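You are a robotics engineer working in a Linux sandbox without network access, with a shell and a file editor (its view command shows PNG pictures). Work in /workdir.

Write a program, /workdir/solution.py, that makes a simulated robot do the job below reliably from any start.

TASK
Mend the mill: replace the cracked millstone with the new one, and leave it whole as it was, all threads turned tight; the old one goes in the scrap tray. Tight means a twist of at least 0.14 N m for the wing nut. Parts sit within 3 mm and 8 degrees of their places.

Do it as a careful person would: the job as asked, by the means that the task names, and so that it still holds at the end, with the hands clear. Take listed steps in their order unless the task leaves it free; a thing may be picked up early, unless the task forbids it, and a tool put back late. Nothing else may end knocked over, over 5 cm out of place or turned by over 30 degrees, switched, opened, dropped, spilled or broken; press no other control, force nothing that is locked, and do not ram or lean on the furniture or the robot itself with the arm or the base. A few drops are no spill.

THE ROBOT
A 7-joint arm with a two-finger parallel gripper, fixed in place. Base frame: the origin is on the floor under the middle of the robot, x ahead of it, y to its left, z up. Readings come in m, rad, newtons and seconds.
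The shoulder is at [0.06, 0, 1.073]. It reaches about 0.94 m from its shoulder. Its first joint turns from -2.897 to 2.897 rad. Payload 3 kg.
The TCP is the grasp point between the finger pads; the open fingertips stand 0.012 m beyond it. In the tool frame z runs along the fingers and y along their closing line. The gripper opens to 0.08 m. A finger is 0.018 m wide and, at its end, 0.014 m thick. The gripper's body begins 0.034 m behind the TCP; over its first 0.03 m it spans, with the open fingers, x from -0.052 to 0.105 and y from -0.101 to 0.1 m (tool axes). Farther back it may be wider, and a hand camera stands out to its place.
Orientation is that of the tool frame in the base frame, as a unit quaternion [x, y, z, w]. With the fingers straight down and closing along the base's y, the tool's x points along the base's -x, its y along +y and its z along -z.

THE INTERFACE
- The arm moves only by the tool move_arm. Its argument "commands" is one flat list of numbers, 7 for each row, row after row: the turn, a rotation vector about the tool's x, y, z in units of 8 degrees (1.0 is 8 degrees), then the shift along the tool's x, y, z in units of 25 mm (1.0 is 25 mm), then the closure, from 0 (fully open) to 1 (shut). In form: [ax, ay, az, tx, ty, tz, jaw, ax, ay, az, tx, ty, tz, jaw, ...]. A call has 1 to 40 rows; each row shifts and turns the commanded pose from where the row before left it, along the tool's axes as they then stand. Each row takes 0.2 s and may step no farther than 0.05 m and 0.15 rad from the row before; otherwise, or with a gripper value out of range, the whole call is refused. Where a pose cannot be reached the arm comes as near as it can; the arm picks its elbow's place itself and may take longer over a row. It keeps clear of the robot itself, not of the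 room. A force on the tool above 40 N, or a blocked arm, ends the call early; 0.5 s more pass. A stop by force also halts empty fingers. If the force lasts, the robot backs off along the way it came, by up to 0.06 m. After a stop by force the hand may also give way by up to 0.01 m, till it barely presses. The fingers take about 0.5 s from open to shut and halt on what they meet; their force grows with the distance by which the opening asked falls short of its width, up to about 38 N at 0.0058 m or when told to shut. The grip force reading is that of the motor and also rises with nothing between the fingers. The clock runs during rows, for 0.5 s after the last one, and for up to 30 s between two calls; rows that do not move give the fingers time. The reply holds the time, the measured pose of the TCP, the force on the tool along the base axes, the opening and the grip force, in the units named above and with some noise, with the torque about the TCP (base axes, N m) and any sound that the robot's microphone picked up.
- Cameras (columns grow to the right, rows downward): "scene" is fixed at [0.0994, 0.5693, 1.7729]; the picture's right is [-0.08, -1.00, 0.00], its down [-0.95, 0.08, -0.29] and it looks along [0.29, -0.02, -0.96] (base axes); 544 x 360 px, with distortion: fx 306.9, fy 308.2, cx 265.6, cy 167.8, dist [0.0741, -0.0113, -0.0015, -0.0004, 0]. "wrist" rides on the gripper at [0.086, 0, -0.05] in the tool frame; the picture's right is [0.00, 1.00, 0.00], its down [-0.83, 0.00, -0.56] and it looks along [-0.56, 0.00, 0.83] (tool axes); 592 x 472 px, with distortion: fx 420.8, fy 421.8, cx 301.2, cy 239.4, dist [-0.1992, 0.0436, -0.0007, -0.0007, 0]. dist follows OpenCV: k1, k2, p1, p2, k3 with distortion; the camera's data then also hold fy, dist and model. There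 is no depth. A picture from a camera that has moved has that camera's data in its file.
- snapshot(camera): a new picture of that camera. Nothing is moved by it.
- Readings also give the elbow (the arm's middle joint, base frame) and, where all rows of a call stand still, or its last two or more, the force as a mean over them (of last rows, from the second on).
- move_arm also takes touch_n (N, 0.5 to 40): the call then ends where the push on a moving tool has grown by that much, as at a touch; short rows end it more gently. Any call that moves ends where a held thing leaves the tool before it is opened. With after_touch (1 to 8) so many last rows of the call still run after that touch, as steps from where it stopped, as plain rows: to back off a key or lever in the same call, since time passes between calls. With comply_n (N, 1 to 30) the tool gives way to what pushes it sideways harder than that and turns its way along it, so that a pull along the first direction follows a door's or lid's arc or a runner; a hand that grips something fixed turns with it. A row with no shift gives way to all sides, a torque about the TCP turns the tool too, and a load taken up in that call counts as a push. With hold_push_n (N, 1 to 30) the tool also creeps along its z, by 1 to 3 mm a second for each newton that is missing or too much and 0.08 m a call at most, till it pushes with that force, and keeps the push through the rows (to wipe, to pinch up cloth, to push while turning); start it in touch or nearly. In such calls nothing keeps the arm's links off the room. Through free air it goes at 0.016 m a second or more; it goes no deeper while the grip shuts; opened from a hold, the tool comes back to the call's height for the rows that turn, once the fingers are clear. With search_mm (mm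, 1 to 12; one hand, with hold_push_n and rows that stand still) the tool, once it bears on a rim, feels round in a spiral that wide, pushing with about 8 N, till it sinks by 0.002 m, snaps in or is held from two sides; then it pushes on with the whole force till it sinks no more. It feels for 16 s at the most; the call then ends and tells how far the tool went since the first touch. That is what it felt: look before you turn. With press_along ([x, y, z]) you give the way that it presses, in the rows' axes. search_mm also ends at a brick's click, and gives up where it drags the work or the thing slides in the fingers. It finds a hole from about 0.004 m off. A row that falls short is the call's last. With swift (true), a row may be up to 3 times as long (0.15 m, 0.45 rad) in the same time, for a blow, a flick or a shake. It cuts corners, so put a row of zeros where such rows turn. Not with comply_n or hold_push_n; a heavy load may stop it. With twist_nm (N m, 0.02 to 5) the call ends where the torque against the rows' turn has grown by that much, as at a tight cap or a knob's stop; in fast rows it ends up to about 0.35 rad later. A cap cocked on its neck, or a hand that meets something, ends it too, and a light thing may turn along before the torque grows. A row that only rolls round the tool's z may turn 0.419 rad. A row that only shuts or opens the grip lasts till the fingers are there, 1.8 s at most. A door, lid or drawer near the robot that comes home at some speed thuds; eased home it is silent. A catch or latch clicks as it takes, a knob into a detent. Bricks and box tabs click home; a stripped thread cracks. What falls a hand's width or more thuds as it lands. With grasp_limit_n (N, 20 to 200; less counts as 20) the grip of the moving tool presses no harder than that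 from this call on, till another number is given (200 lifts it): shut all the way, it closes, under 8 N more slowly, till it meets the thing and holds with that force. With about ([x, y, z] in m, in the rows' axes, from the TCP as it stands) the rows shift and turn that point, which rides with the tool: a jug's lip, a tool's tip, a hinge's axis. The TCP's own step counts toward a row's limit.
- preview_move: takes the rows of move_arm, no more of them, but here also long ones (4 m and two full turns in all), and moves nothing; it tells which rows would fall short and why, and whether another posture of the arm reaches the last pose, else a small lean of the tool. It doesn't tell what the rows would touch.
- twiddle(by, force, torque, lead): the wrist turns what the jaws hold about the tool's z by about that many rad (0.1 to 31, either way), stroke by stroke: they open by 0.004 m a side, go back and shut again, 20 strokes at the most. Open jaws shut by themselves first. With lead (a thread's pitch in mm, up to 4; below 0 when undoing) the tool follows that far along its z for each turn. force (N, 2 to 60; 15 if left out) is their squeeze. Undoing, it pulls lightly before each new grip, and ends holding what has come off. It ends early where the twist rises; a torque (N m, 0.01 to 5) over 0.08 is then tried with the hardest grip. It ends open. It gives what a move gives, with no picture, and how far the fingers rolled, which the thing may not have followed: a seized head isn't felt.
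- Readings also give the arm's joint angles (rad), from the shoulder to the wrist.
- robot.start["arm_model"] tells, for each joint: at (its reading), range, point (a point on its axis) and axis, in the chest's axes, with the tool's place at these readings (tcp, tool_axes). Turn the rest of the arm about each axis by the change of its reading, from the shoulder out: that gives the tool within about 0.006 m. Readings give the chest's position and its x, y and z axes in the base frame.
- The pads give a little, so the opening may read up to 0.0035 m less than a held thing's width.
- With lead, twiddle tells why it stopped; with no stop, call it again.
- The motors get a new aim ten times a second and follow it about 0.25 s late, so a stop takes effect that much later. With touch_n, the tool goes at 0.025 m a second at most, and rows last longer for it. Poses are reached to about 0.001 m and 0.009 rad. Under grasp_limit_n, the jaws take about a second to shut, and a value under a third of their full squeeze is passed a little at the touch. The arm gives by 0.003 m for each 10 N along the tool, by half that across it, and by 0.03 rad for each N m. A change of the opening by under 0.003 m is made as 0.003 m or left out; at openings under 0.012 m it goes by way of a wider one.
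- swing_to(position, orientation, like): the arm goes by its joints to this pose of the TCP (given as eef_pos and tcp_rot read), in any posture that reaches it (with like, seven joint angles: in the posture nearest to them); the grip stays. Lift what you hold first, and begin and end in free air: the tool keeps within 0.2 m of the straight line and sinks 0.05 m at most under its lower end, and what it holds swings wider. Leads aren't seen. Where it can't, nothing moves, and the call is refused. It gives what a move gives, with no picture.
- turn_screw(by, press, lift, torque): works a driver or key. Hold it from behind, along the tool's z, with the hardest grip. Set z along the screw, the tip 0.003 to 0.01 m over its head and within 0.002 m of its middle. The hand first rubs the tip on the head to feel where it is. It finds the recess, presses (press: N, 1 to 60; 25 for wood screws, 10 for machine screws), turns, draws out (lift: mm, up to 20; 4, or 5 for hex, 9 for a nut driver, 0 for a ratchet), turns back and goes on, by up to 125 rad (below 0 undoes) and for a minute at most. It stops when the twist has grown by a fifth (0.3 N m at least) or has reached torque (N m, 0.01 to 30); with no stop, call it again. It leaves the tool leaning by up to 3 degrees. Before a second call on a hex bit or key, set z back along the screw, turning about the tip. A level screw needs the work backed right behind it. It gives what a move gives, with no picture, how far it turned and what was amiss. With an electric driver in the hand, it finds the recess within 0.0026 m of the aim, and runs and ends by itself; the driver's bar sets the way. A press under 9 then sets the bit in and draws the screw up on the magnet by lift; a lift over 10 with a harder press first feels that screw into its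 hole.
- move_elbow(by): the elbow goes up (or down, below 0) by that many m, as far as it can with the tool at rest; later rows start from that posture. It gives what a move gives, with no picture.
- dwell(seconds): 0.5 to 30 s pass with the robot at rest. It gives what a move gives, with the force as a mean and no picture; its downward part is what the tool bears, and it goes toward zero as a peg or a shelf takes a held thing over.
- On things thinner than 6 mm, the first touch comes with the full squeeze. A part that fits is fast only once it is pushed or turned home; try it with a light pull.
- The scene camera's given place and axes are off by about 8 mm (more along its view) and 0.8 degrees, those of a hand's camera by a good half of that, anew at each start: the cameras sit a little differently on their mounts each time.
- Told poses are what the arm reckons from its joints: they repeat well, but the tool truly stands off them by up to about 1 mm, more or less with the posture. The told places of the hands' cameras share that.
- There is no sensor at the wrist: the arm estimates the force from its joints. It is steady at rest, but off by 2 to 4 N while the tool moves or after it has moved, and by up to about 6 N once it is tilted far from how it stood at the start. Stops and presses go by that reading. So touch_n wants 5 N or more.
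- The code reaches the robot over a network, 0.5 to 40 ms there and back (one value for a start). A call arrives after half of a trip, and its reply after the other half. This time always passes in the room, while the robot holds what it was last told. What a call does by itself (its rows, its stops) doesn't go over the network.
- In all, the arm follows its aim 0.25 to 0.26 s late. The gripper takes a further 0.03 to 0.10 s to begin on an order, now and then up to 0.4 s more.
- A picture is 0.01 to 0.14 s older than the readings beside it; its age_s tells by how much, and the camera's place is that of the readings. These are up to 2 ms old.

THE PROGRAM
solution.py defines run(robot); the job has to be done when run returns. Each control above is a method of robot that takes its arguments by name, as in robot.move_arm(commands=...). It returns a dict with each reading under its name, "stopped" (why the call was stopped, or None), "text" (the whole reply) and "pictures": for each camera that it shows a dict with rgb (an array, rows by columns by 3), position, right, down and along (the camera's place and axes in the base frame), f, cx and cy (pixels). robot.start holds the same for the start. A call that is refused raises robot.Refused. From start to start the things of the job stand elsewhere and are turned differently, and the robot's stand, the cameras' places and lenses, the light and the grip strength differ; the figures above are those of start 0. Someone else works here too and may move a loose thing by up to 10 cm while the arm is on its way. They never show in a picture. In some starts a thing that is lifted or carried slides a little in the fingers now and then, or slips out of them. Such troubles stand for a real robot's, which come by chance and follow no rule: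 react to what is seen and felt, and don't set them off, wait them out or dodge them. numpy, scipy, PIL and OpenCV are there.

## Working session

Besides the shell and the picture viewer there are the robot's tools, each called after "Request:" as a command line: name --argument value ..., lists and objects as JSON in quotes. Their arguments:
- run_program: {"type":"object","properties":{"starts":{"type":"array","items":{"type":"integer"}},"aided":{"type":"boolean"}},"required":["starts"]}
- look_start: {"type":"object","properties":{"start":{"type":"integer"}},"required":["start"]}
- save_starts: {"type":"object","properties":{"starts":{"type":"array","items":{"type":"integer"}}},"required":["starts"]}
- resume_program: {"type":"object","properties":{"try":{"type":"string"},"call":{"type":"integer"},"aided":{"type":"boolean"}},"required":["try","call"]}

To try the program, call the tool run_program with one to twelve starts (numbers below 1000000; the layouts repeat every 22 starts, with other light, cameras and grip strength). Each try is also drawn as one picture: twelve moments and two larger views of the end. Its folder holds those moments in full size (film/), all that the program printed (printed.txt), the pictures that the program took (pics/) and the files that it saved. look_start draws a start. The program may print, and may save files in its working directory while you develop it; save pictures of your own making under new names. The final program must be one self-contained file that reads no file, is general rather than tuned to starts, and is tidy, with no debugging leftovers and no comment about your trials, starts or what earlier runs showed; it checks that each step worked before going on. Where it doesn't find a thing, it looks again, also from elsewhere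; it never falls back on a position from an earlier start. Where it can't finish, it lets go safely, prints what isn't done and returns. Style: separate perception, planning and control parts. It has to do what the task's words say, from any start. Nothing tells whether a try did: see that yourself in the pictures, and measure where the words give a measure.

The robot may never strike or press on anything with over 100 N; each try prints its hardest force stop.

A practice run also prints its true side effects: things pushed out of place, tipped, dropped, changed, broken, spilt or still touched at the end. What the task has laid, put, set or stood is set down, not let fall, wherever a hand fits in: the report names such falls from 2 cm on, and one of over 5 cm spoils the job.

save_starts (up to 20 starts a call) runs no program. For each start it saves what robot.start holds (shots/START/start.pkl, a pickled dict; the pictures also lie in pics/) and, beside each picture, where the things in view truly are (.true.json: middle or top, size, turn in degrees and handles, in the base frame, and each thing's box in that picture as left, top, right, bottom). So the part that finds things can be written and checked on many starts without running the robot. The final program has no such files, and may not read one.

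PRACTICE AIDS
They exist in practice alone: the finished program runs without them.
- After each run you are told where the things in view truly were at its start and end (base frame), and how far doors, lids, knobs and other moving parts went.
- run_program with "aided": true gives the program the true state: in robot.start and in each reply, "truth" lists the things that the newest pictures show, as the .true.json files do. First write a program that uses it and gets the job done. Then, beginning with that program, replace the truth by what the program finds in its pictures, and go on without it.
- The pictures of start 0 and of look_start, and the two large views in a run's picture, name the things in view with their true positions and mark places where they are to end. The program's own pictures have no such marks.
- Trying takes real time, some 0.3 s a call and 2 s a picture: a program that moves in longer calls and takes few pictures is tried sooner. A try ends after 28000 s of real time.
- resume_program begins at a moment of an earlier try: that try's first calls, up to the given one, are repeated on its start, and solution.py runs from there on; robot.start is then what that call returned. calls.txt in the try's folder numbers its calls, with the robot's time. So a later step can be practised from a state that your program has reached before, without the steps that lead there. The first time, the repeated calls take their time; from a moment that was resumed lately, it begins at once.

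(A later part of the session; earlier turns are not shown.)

```bash
cd /workdir; R=$(ls -d runs/* | tail -1); echo $R; grep '>>' $R/printed.txt; grep -n "" runs/009_start9/calls.txt | sed -n 155,163p
```

```text
runs/015_start9
>> 4 hand 132.7 nut -51.0 [0.876, 0.901] crank -51.0 1 runner -51.0 foot -51.0 Mz 0.08 gap 0.0171 28.8 None None
>> 8 hand 137.1 nut -51.0 [0.876, 0.901] crank -51.0 1 runner -51.0 foot -51.0 Mz 0.0 gap 0.0169 29.0 None None
>> 12 hand 140.8 nut -51.0 [0.876, 0.901] crank -51.0 1 runner -51.0 foot -51.0 Mz 0.04 gap 0.0168 28.7 None None
>> 16 hand 145.2 nut -51.0 [0.876, 0.901] crank -51.0 1 runner -51.0 foot -51.0 Mz -0.07 gap 0.0165 29.0 None None
>> 20 hand 149.0 nut -51.0 [0.876, 0.901] crank -51.0 1 runner -51.0 foot -51.0 Mz 0.09 gap 0.0162 28.7 None None
>> 24 hand 152.7 nut -50.0 [0.876, 0.901] crank -51.0 1 runner -51.0 foot -51.0 Mz -0.05 gap 0.0161 29.4 None None
>> 28 hand 156.7 nut -49.0 [0.877, 0.901] crank -50.0 1 runner -51.0 foot -51.0 Mz -0.28 gap 0.0161 29.4 None None
>> 32 hand 160.9 nut -44.0 [0.877, 0.901] crank -49.0 1 runner -51.0 foot -51.0 Mz -0.09 gap 0.0161 29.2 None None
>> 36 hand 164.7 nut -41.0 [0.877, 0.901] crank -49.0 1 runner -51.0 foot -51.0 Mz -0.09 gap 0.0161 28.9 None None
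>> 40 hand 168.6 nut -37.0 [0.877, 0.901] crank -49.0 2 runner -51.0 foot -51.0 Mz -0.09 gap 0.0161 28.9 None None
>> 44 hand 172.7 nut -33.0 [0.877, 0.901] crank -48.0 2 runner -51.0 foot -51.0 Mz 0.0 gap 0.0161 29.0 None None
>> 48 hand 176.7 nut -29.0 [0.877, 0.901] crank -48.0 2 runner -51.0 foot -51.0 Mz 0.04 gap 0.0161 28.7 None None
>> 68 hand -163.0 nut -8.0 [0.877, 0.901] crank -48.0 2 runner -51.0 foot -51.0 Mz 0.01 gap 0.0161 28.7 None None
>> 88 hand -142.9 nut 12.0 [0.877, 0.901] crank -48.0 2 runner -51.0 foot -51.0 Mz 0.01 gap 0.0161 28.7 None None
>> 108 hand -122.9 nut 32.0 [0.877, 0.901] crank -48.0 2 runner -51.0 foot -51.0 Mz -0.21 gap 0.0161 28.7 None None
>> 88 hand -143.2 nut 13.0 [0.877, 0.901] crank -52.0 2 runner -51.0 foot -51.0 Mz 0.07 gap 0.0161 29.0 None None
>> 68 hand -163.0 nut -7.0 [0.877, 0.901] crank -52.0 2 runner -51.0 foot -51.0 Mz 0.17 gap 0.0161 29.1 None None
>> 48 hand 177.3 nut -26.0 [0.877, 0.901] crank -52.0 2 runner -51.0 foot -51.0 Mz 0.24 gap 0.0161 28.7 None None
>> 28 hand 157.4 nut -43.0 [0.877, 0.901] crank -52.0 1 runner -51.0 foot -51.0 Mz 0.06 gap 0.0161 29.1 None None
>> 22 hand 151.4 nut -49.0 [0.877, 0.901] crank -52.0 1 runner -51.0 foot -51.0 Mz 0.17 gap 0.0161 28.5 None None
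>> 16 hand 145.6 nut -51.0 [0.876, 0.901] crank -52.0 1 runner -51.0 foot -51.0 Mz 0.22 gap 0.0164 28.8 None None
>> 10 hand 139.1 nut -51.0 [0.876, 0.901] crank -52.0 1 runner -51.0 foot -51.0 Mz 0.24 gap 0.0169 28.6 None None
>> 4 hand 133.4 nut -51.0 [0.876, 0.901] crank -52.0 1 runner -51.0 foot -51.0 Mz 0.28 gap 0.0171 29.0 None None
>> -2 hand 127.1 nut -51.0 [0.876, 0.901] crank -52.0 1 runner -51.0 foot -51.0 Mz 0.13 gap 0.0171 29.0 None None
>> -8 hand 120.9 nut -51.0 [0.876, 0.901] crank -52.0 1 runner -51.0 foot -51.0 Mz -0.05 gap 0.0169 28.9 None None
>> -14 hand 115.2 nut -51.0 [0.876, 0.901] crank -52.0 1 runner -51.0 foot -51.0 Mz -0.1 gap 0.0167 28.8 None None
>> -20 hand 109.0 nut -51.0 [0.876, 0.901] crank -52.0 1 runner -51.0 foot -51.0 Mz 0.11 gap 0.0161 29.7 None None
>> -26 hand 103.6 nut -51.0 [0.876, 0.901] crank -52.0 1 runner -51.0 foot -51.0 Mz 0.44 gap 0.0162 28.6 None None
>> -32 hand 97.5 nut -51.0 [0.876, 0.901] crank -52.0 1 runner -51.0 foot -51.0 Mz 0.29 gap 0.0167 29.3 None None
>> -38 hand 92.3 nut -51.0 [0.876, 0.9] crank -52.0 1 runner -51.0 foot -51.0 Mz 0.82 gap 0.0174 29.3 None None
>> -44 hand 87.2 nut -51.0 [0.876, 0.9] crank -52.0 1 runner -51.0 foot -51.0 Mz 1.44 gap 0.0197 28.7 None None
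>> -50 hand 82.5 nut -51.0 [0.876, 0.9] crank -52.0 1 runner -51.0 foot -51.0 Mz 1.89 gap 0.023 28.9 None None
>> -56 hand 77.1 nut -51.0 [0.876, 0.9] crank -53.0 1 runner -51.0 foot -51.0 Mz 2.43 gap 0.0267 29.2 None None
155:155 191.6 s move_arm
156:156 193.9 s move_arm
157:157 193.9 s snapshot
158:158 198.2 s move_arm
159:159 198.2 s snapshot
160:160 199.9 s move_arm
161:161 199.9 s snapshot
162:162 199.9 s snapshot
163:163 201.3 s move_arm
```

```bash
cd /workdir; ls; ls dev runs shots; cat dev/lib0.py; cat dev/kin0.py
```

```text
dev
pics
runs
shots
solution.py
start0
dev:
a.png
b.png
c.png
kin0.py
lib0.py
m0.png
m12.png
mont.py
ortho.py
tile.py

runs:
002_start1
003_start9
004_start9
005_start9
006_start9
007_start9
008_start9
009_start9
011_start9
012_start9
013_start9
014_start9
015_start9

shots:
0
1
10
11
12
13
14
15
16
17
18
19
2
22
23
24
25
26
27
28
29
3
30
31
32
33
34
35
36
37
38
39
4
40
41
5
6
7
8
9
KNOWN={'time_s','eef_pos','tcp_rot','wrist_force','moment','finger_gap','finger_force','joint angles','elbow',"joints allow a turn about the tool's z of",'chest position','chest axes'}
import numpy as np, cv2, pickle
from scipy.spatial.transform import Rotation as Rot
TU=np.radians(8); SU=0.025
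def down(yaw):
    """tool x along world direction yaw"""
    x=np.array([np.cos(yaw),np.sin(yaw),0]);z=np.array([0,0,-1.]);return np.column_stack([x,np.cross(z,x),z])
class Arm:
    def __init__(s,robot):
        s.r=robot;s.last=robot.start;s.jaw=max(0,1-robot.start['finger_gap']/0.08);s.n=0
        if robot.start['finger_force']>5:s.jaw=1
        s.cp,s.cR=s.p,s.R
    @property
    def p(s):return np.array(s.last['eef_pos'])
    @property
    def R(s):return Rot.from_quat(s.last['tcp_rot']).as_matrix()
    def log(s,tag):
        l=s.last
        print(tag,'t',l['time_s'],'p',l['eef_pos'],'yaw %.1f'%np.degrees(np.arctan2(s.R[1,0],s.R[0,0])),'F',l['wrist_force'],'M',l['moment'],'gap',l['finger_gap'],l['finger_force'],'q7',l['joint angles'][6],(l['stopped'] or '')[:40],*[x[:110] for x in [x for x in l['text'].split('\n') if x.split(':')[0] not in KNOWN and not x.startswith('mean') and not x.startswith('stopped')]])
    def go(s,p,R=None,jaw=None,step=0.03,astep=0.13,tag='go',hold=0,**kw):
        if jaw is not None:s.jaw=jaw
        p0,R0=s.cp,s.cR
        if R is None:R=R0
        p=np.array(p,float)
        rv=Rot.from_matrix(R0.T@R).as_rotvec()
        n=max(1,int(np.ceil(max(np.linalg.norm(p-p0)/step,np.linalg.norm(rv)/astep))))
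        rows=[]
        for i in range(n):
            Ri=R0@Rot.from_rotvec(rv*i/n).as_matrix()
            rows.append([*(rv/n/TU),*(Ri.T@(p-p0)/n/SU),s.jaw])
        rows+=[[0]*6+[s.jaw]]*hold
        for k in range(0,len(rows),40):
            s.last=s.r.move_arm(commands=[float(v) for r in rows[k:k+40] for v in r],**kw)
            if s.last['stopped']:break
        s.cp,s.cR=(s.p,s.R) if s.last['stopped'] else ((p+s.p)/2,R)
        s.log(tag+' err %s'%np.round((s.p-p)*1000,1))
        return s.last
    def grip(s,jaw,**kw):
        s.jaw=jaw
        s.last=s.r.move_arm(commands=[0]*6+[jaw],**kw);s.log('grip')
    def snap(s,name,cam='wrist'):
        r=s.r.snapshot(camera=cam)
        d=dict(r['pictures'][cam]);d['eef']=s.p;d['R']=s.R;d['truth']=r.get('truth');d['gap']=s.last['finger_gap']
        pickle.dump(d,open(f'{s.n:02d}_{name}.pkl','wb'));cv2.imwrite(f'{s.n:02d}_{name}.png',d['rgb'][:,:,::-1]);s.n+=1
        return r
CAMP=np.array([0.086,0,-0.05]);CAMA=np.array([-0.56,0,0.83])
def view(target,yaw,dist,tilt=0):
    R=down(yaw)@Rot.from_rotvec([0,tilt,0]).as_matrix()
    return np.array(target)-R@(CAMP+CAMA*dist),R
def thing(r,name):
    t=r['truth']
    if isinstance(t,dict):t=t['things'] if 'things' in t else sum([v if isinstance(v,list) else v['things'] for v in t.values()],[])
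    for x in t:
        if x['name']==name:return x
def tr(r,*names):
    for n in names:
        x=thing(r,n)
        if x:print('    ',n,x['centre'],x['yaw'],x['tilt'],x['foot_top_z'])
def roll(a,ang,dz=0,step=0.3,tag='roll',**kw):
    n=int(np.ceil(abs(ang)/step))
    a.last=a.r.move_arm(commands=[0,0,ang/n/TU,0,0,dz/n/SU,a.jaw]*n,**kw);a.log(tag)
    a.cp,a.cR=(a.p,a.R) if a.last['stopped'] else (a.cp+a.cR[:,2]*dz,a.cR@Rot.from_rotvec([0,0,ang]).as_matrix())
Z=np.array([0,0,1.])
def lean(yaw,t):
    "t>0 raises the camera side"
    return down(yaw)@Rot.from_rotvec([0,t,0]).as_matrix()
import pickle,json,numpy as np,sys
sys.path.insert(0,'dev')
from lib0 import *
class Kin:
    def __init__(s,start):
        m=start['arm_model'];c=np.array(start['chest position'])
        s.q0=np.array(m['at']);s.lo,s.hi=np.array(m['range']).T
        s.pt=np.array(m['point'])+c;s.ax=np.array(m['axis']);s.ax/=np.linalg.norm(s.ax,axis=1)[:,None]
        s.tcp=np.array(m['tcp'])+c;s.R=np.array(m['tool_axes']).T
    def fk(s,q):
        Rs=Rot.from_rotvec(s.ax*(q-s.q0)[:,None]).as_matrix();R=np.eye(3);t=np.zeros(3);P=[];A=[]
        for i in range(7):
            P.append(R@s.pt[i]+t);A.append(R@s.ax[i]);t=R@(s.pt[i]-Rs[i]@s.pt[i])+t;R=R@Rs[i]
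        return R@s.tcp+t,R@s.R,np.array(P),np.array(A)
    def ik(s,p,R,q,n=40):
        q=q.copy()
        for i in range(n):
            t,Rc,P,A=s.fk(q);e=np.r_[p-t,0.3*Rot.from_matrix(R@Rc.T).as_rotvec()]
            J=np.vstack([np.cross(A,t-P).T,0.3*A.T]);Ji=J.T@np.linalg.inv(J@J.T+1e-4*np.eye(6))
            g=np.clip(0.5-(q-s.lo),0,1)-np.clip(0.5-(s.hi-q),0,1);g[2]-=0.1*q[2]
            d=Ji@e+(np.eye(7)-Ji@J)@g*(0.5 if i<n-5 else 0)
            q=np.clip(q+d*min(1,0.3/max(abs(d).max(),1e-9)),s.lo,s.hi)
        return q,np.linalg.norm(e)
if __name__=='__main__':
    st=pickle.load(open('shots/0/start.pkl','rb'));k=Kin(st)
    for tilt in (0,20,45,55):
      for r,z in ((0.42,0.757),(0.49,0.835),(0.6,0.835),(0.78,0.835),(0.78,0.92),(0.6,0.757),(0.83,0.757)):
        out=[]
        for y in range(30,400,20):
            p=np.array([0.06+r,0,z]);q=np.array([0,0.3,0,2,0,0.8,np.radians(180-y)]);q=np.clip(q,k.lo,k.hi)
            for t in np.linspace(0,tilt,4):q,e=k.ik(p,lean(np.radians(y),np.radians(t)),q,20)
            mg=np.minimum(q-k.lo,k.hi-q)
            out.append('   x ' if e>1e-3 else '%2d/%d '%(min(99,mg.min()*57),mg.argmin()+1))
        print(tilt,r,z,''.join(out))
      print('             ',''.join('%4d '%y for y in range(30,400,20)))
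```

```bash
cd /workdir; cat dev/tile.py dev/ortho.py; cat solution.py | tail -60; ls runs/009_start9 | head -80
```

```text
import sys,cv2,numpy as np
# tile.py out cols scale [crop=x0,y0,x1,y1] files...
out,cols,sc=sys.argv[1],int(sys.argv[2]),float(sys.argv[3]);fs=sys.argv[4:];crop=None;gam=1
while '=' in fs[0]:
    k,v=fs.pop(0).split('=')
    if k=='crop':crop=list(map(int,v.split(',')))
    if k=='gam':gam=float(v)
ims=[]
for f in fs:
    im=cv2.imread(f)
    if crop:im=im[crop[1]:crop[3],crop[0]:crop[2]]
    im=(255*(im/255.)**gam).astype(np.uint8)
    im=cv2.resize(im,None,fx=sc,fy=sc,interpolation=cv2.INTER_CUBIC if sc>1 else cv2.INTER_AREA)
    cv2.putText(im,'/'.join(f.split('/')[-2:])[-34:],(3,14),0,0.45,(0,255,255),1);ims.append(im)
h=max(i.shape[0] for i in ims);w=max(i.shape[1] for i in ims)
ims=[cv2.copyMakeBorder(i,0,h-i.shape[0],0,w-i.shape[1],0) for i in ims]
while len(ims)%cols:ims.append(np.zeros_like(ims[0]))
cv2.imwrite(out,np.vstack([np.hstack(ims[i:i+cols]) for i in range(0,len(ims),cols)]))
import pickle,json,numpy as np,cv2
def proj(p,X):
    d=X-p['position'];x=d@p['right'];y=d@p['down'];z=d@p['along'];x/=z;y/=z
    k1,k2,p1,p2,k3=p['dist'];r=x*x+y*y;s=1+k1*r+k2*r*r
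    return p['f']*(x*s+2*p1*x*y+p2*(r+2*x*x))+p['cx'],p['fy']*(y*s+p1*(r+2*y*y)+2*p2*x*y)+p['cy']
ims=[];fs=[]
for s in range(20):
    d=pickle.load(open(f'shots/{s}/start.pkl','rb'));p=d['pictures']['scene']
    xs=np.arange(1.3,-0.1,-0.004);ys=np.arange(1.05,-0.55,-0.004)
    X=np.stack([*np.meshgrid(xs,ys,indexing='ij'),np.full((len(xs),len(ys)),0.74)],-1)
    u,v=proj(p,X);im=cv2.remap(p['rgb'],u.astype('f4'),v.astype('f4'),1)
    for r in (0.4,0.6,0.8):cv2.circle(im,(int(1.05/0.004),int(1.24/0.004)),int(r/0.004),(255,0,0),1)
    cv2.putText(im,str(s),(5,20),0,0.7,(255,0,0),2);ims.append(im)
    fs.append(d['pictures']['wrist']['rgb'][330:472,0:592])
    d2=pickle.load(open(f'shots/{s+22}/start.pkl','rb'))
    t=json.load(open(f'shots/{s+22}/pics/000_scene.true.json'))['things']
    print(s,d['chest position'],d2['chest position'],d2['eef_pos'],t[0]['centre'],t[0]['yaw'],t[1]['centre'],d2['pictures']['wrist']['f'],d2['pictures']['wrist']['dist'][0])
cv2.imwrite('dev/a.png',np.vstack([np.hstack(ims[i:i+5]) for i in range(0,20,5)])[:,:,::-1])
cv2.imwrite('dev/b.png',np.vstack([np.hstack(fs[i:i+3]) for i in range(0,18,3)])[:,:,::-1])
        p0,R0=s.cp,s.cR
        if R is None:R=R0
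        p=np.array(p,float)
        rv=Rot.from_matrix(R0.T@R).as_rotvec()
        n=max(1,int(np.ceil(max(np.linalg.norm(p-p0)/step,np.linalg.norm(rv)/astep))))
        rows=[]
        for i in range(n):
            Ri=R0@Rot.from_rotvec(rv*i/n).as_matrix()
            rows.append([*(rv/n/TU),*(Ri.T@(p-p0)/n/SU),s.jaw])
        rows+=[[0]*6+[s.jaw]]*hold
        for k in range(0,len(rows),40):
            s.last=s.r.move_arm(commands=[float(v) for r in rows[k:k+40] for v in r],**kw)
            if s.last['stopped']:break
        s.cp,s.cR=(s.p,s.R) if s.last['stopped'] else ((p+s.p)/2,R)
        s.log(tag+' err %s'%np.round((s.p-p)*1000,1))
        return s.last
    def grip(s,jaw,**kw):
        s.jaw=jaw
        s.last=s.r.move_arm(commands=[0]*6+[jaw],**kw);s.log('grip')
    def snap(s,name,cam='wrist'):
        r=s.r.snapshot(camera=cam)
        d=dict(r['pictures'][cam]);d['eef']=s.p;d['R']=s.R;d['truth']=r.get('truth');d['gap']=s.last['finger_gap']
        pickle.dump(d,open(f'{s.n:02d}_{name}.pkl','wb'));cv2.imwrite(f'{s.n:02d}_{name}.png',d['rgb'][:,:,::-1]);s.n+=1
        return r
CAMP=np.array([0.086,0,-0.05]);CAMA=np.array([-0.56,0,0.83])
def view(target,yaw,dist,tilt=0):
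    R=down(yaw)@Rot.from_rotvec([0,tilt,0]).as_matrix()
    return np.array(target)-R@(CAMP+CAMA*dist),R
def thing(r,name):
    t=r['truth']
    if isinstance(t,dict):t=t['things'] if 'things' in t else sum([v if isinstance(v,list) else v['things'] for v in t.values()],[])
    for x in t:
        if x['name']==name:return x
def tr(r,*names):
    for n in names:
        x=thing(r,n)
        if x:print('    ',n,x['centre'],x['yaw'],x['tilt'],x['foot_top_z'])
def roll(a,ang,dz=0,step=0.3,tag='roll',**kw):
    n=int(np.ceil(abs(ang)/step))
    a.last=a.r.move_arm(commands=[0,0,ang/n/TU,0,0,dz/n/SU,a.jaw]*n,**kw);a.log(tag)
    a.cp,a.cR=(a.p,a.R) if a.last['stopped'] else (a.cp+a.cR[:,2]*dz,a.cR@Rot.from_rotvec([0,0,ang]).as_matrix())
Z=np.array([0,0,1.])
def lean(yaw,t):
    "t>0 raises the camera side"
    return down(yaw)@Rot.from_rotvec([0,t,0]).as_matrix()
D=np.radians
def run(robot):
    a=Arm(robot)
    n=thing(robot.start,'wing nut');m=np.array(n['centre']);y0=n['yaw']+180
    a.go([m[0],m[1],1.0],down(D(y0)),jaw=0.35)
    a.go([m[0],m[1],0.93]);a.go([m[0],m[1],0.892],step=0.01,hold=2)
    a.grip(1)
    def say(y):
        r=a.snap('n');t=thing(r,'wing nut');l=a.last
        print('>>',y,'hand %.1f'%np.degrees(np.arctan2(a.R[1,0],a.R[0,0])),'nut',t['yaw'],t['foot_top_z'],'crank',thing(r,'mill crank')['yaw'],thing(r,'mill crank')['tilt'],'runner',thing(r,'runner stone')['yaw'],'foot',thing(r,'seed mill foot')['yaw'],'Mz',l['moment'][2],'gap',l['finger_gap'],l['finger_force'],l['stopped'],l.get('heard'))
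    y=0
    for d in [4]*12+[20]*3:
        y+=d;roll(a,-D(d),step=0.07);say(y)
    for d in [-20]*4+[-6]*14:
        y+=d;roll(a,-D(d),step=0.07);say(y)
00_over.pkl
00_over.png
01_at.pkl
01_at.png
02_gripold.pkl
02_gripold.png
03_scene.pkl
03_scene.png
04_liftold.pkl
04_liftold.png
05_liftold.pkl
05_liftold.png
06_down.pkl
06_down.png
07_left.pkl
07_left.png
08_under.pkl
08_under.png
09_foot.pkl
09_foot.png
10_top.pkl
10_top.png
11_side.pkl
11_side.png
calls.txt
film
film.png
pics
printed.txt
solution.py
```

View /workdir/start0/pics/000_scene.png

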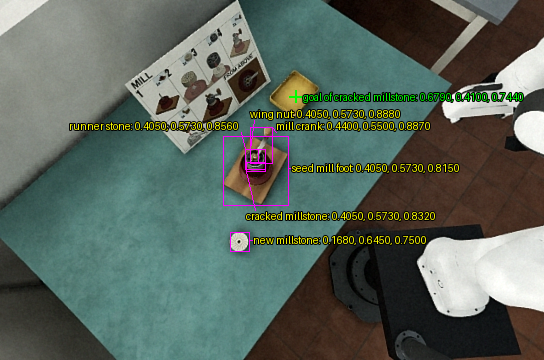

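```bash
cd /workdir; ls runs/003_start9 runs/007_start9 runs/008_start9 runs/011_start9 runs/013_start9 runs/014_start9 | grep -v pkl | tr '\n' ' '; python dev/tile.py dev/a.png 3 1 runs/003_start9/0*.png; cat shots/0/pics/000_scene.true.json
```

```text
runs/003_start9: 00_board.png 01_mill.png 02_mill.png 03_milltop.png 04_mill.png 05_millside.png 06_new.png 07_newtop.png calls.txt film film.png pics printed.txt solution.py  runs/007_start9: 00_nutheld.png 01_nutdown.png 02_nutleft.png 03_top.png 04_back.png 05_side.png 06_side.png calls.txt film film.png pics printed.txt solution.py  runs/008_start9: 00_atcrank.png 01_gripcrank.png 02_level.png 03_lift.png 04_lift.png 05_over.png 06_down.png 07_left.png 08_top.png 09_runner.png 10_griprunner.png 11_liftrunner.png 12_down.png 13_left.png 14_old.png 15_gripold.png 16_liftold.png 17_down.png 18_left.png 19_foot.png 20_top.png 21_side.png calls.txt film film.png pics printed.txt solution.py  runs/011_start9: 00_overnew.png 01_atnew.png 02_gripnew.png 03_liftnew.png 04_over.png 05_over.png 06_on.png 07_t.png 08_t.png 09_t.png 10_t.png 11_t.png 12_t.png 13_t.png 14_t.png 15_t.png 16_t.png 17_t.png 18_t.png 19_t.png 20_t.png 21_t.png 22_t.png 23_seat.png 24_left.png calls.txt film film.png pics printed.txt solution.py  runs/013_start9: 00_look.png 01_atnew.png 02_gripnew.png 03_liftnew.png 04_over.png 05_over.png 06_on.png 07_t.png 08_seat.png 09_left.png 10_look.png 11_atrunner.png 12_griprunner.png 13_lift.png 14_over.png 15_over.png 16_on.png 17_t.png 18_t.png 19_seat.png 20_left.png calls.txt film film.png pics printed.txt solution.py  runs/014_start9: 00_crank.png 01_crank.png 02_crank.png 03_crankon.png 04_crankon.png 05_nut.png 06_nut.png 07_nut.png 08_nuton.png 09_n.png 10_n.png 11_n.png 12_n.png 13_n.png 14_n.png 15_n.png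 16_n.png 17_n.png 18_n.png 19_n.png calls.txt film film.png pics printed.txt solution.py {"time_s": 0.0, "things": [{"name": "seed mill foot", "centre": [0.405, 0.573, 0.815], "size": [0.2, 0.15, 0.15], "yaw": -33.0, "tilt": 0, "foot_top_z": [0.74, 0.89], "box": [223, 136, 288, 205]}, {"name": "new millstone", "centre": [0.168, 0.645, 0.75], "size": [0.058, 0.06, 0.02], "yaw": 131.0, "tilt": 0, "foot_top_z": [0.74, 0.76], "box": [230, 232, 249, 251]}, {"name": "runner stone", "centre": [0.405, 0.573, 0.856], "size": [0.058, 0.057, 0.028], "yaw": -33.0, "tilt": 0, "foot_top_z": [0.842, 0.87], "box": [245, 149, 265, 169]}, {"name": "mill crank", "centre": [0.44, 0.55, 0.887], "size": [0.111, 0.029, 0.048], "yaw": -33.0, "tilt": 2, "foot_top_z": [0.862, 0.913], "box": [250, 127, 272, 163]}, {"name": "wing nut", "centre": [0.405, 0.573, 0.888], "size": [0.041, 0.018, 0.024], "yaw": -33.0, "tilt": 0, "foot_top_z": [0.876, 0.901], "box": [250, 149, 258, 162]}, {"name": "cracked millstone", "centre": [0.405, 0.573, 0.832], "size": [0.058, 0.06, 0.02], "yaw": -33.0, "tilt": 0, "foot_top_z": [0.822, 0.842], "box": [246, 162, 265, 171]}, {"name": "scrap tray", "top": [0.679, 0.41, 0.744], "size": [0.144, 0.114], "yaw": -45.0}]}
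```

View /workdir/dev/a.png

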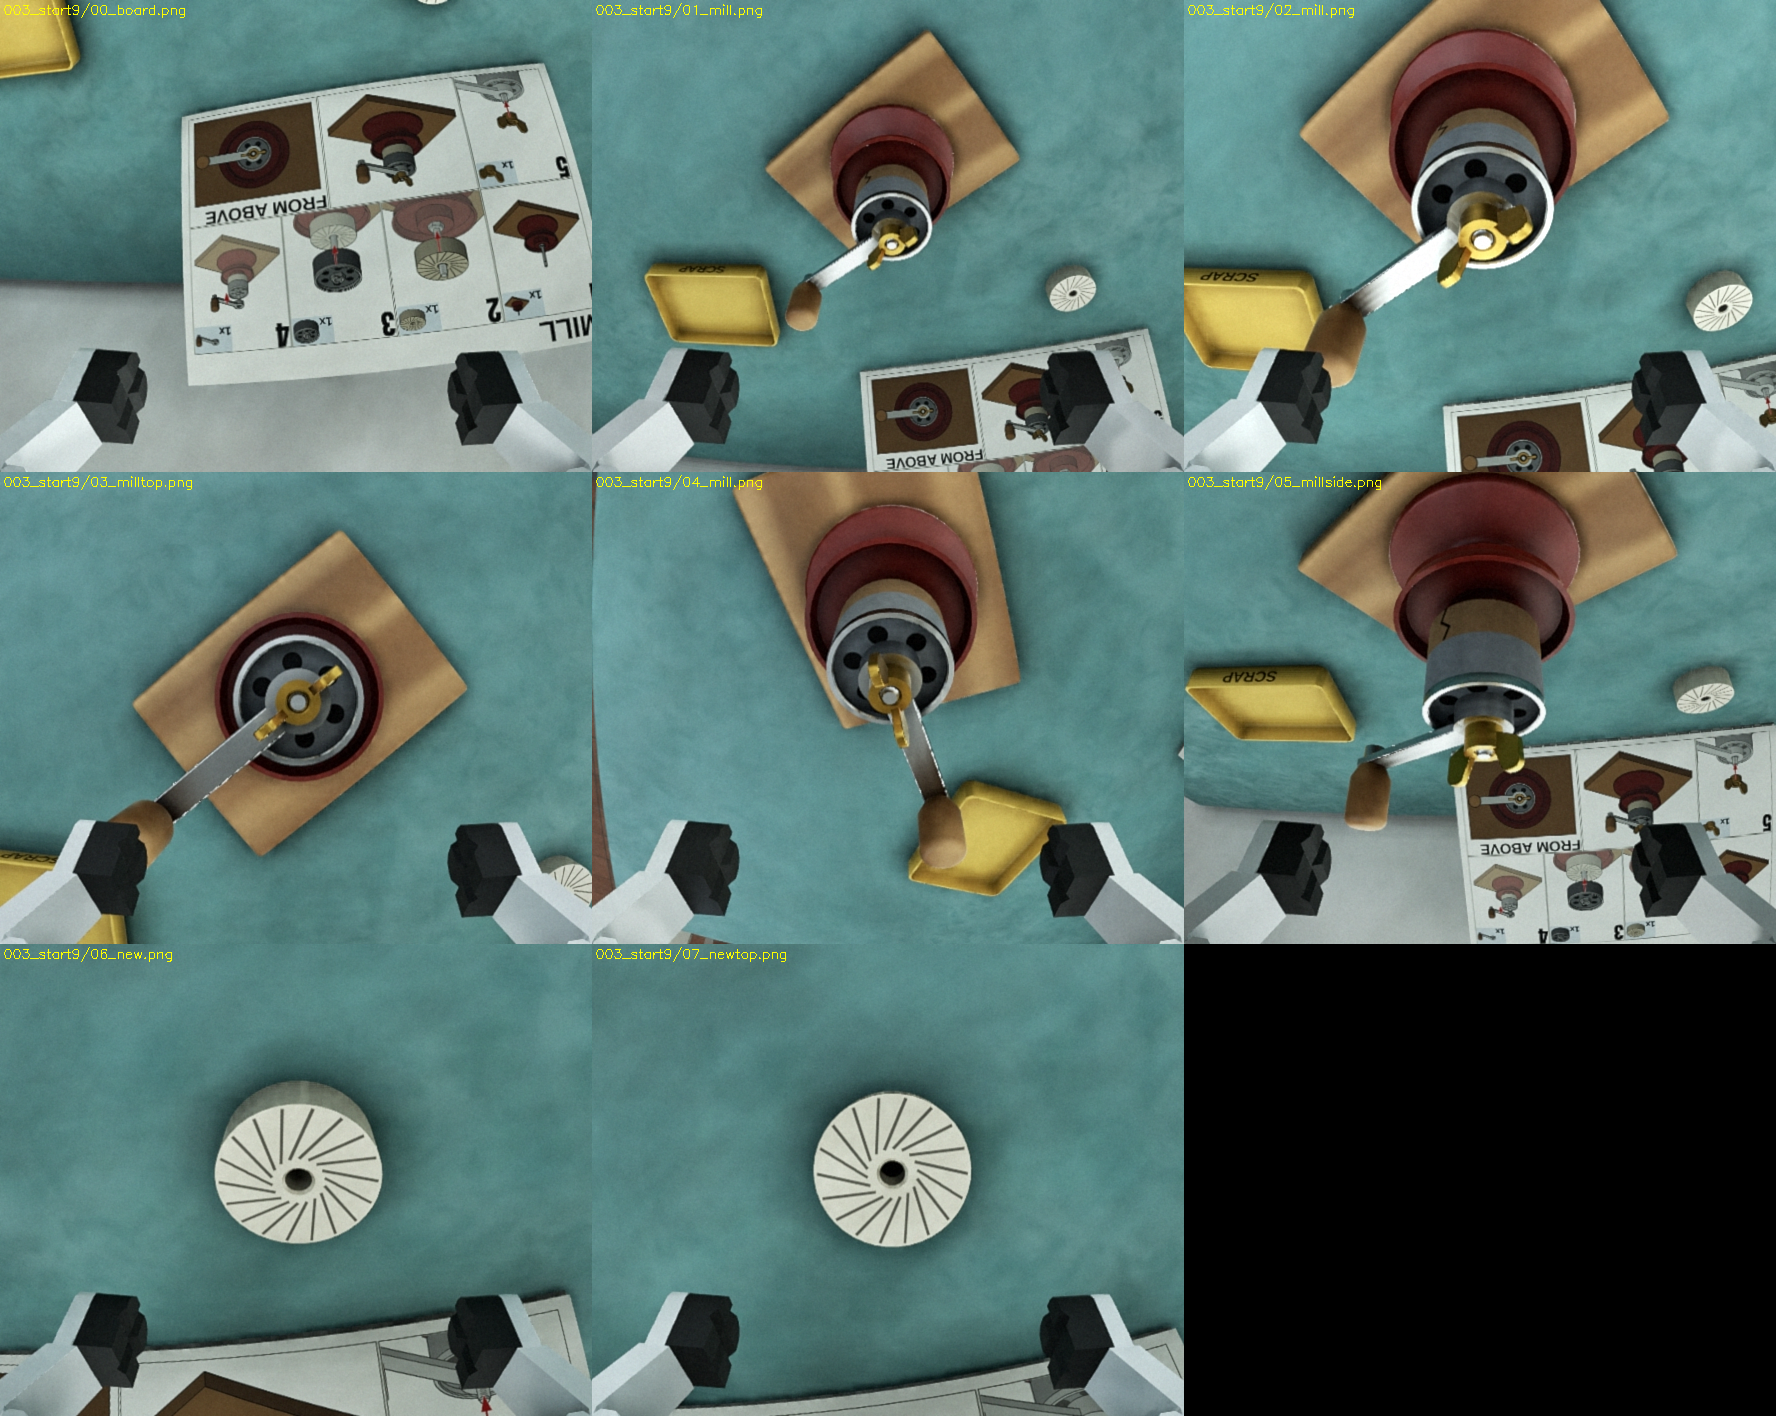

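```bash
cd /workdir; python dev/tile.py dev/b.png 4 0.8 runs/008_start9/{00,01,03,05,07,08,09,11,13,14,19,20}*.png; python dev/tile.py dev/c.png 4 0.8 runs/013_start9/{00,01,03,04,05,08,09,10,11,13,15,20}*.png
```

```text
(no output)
```

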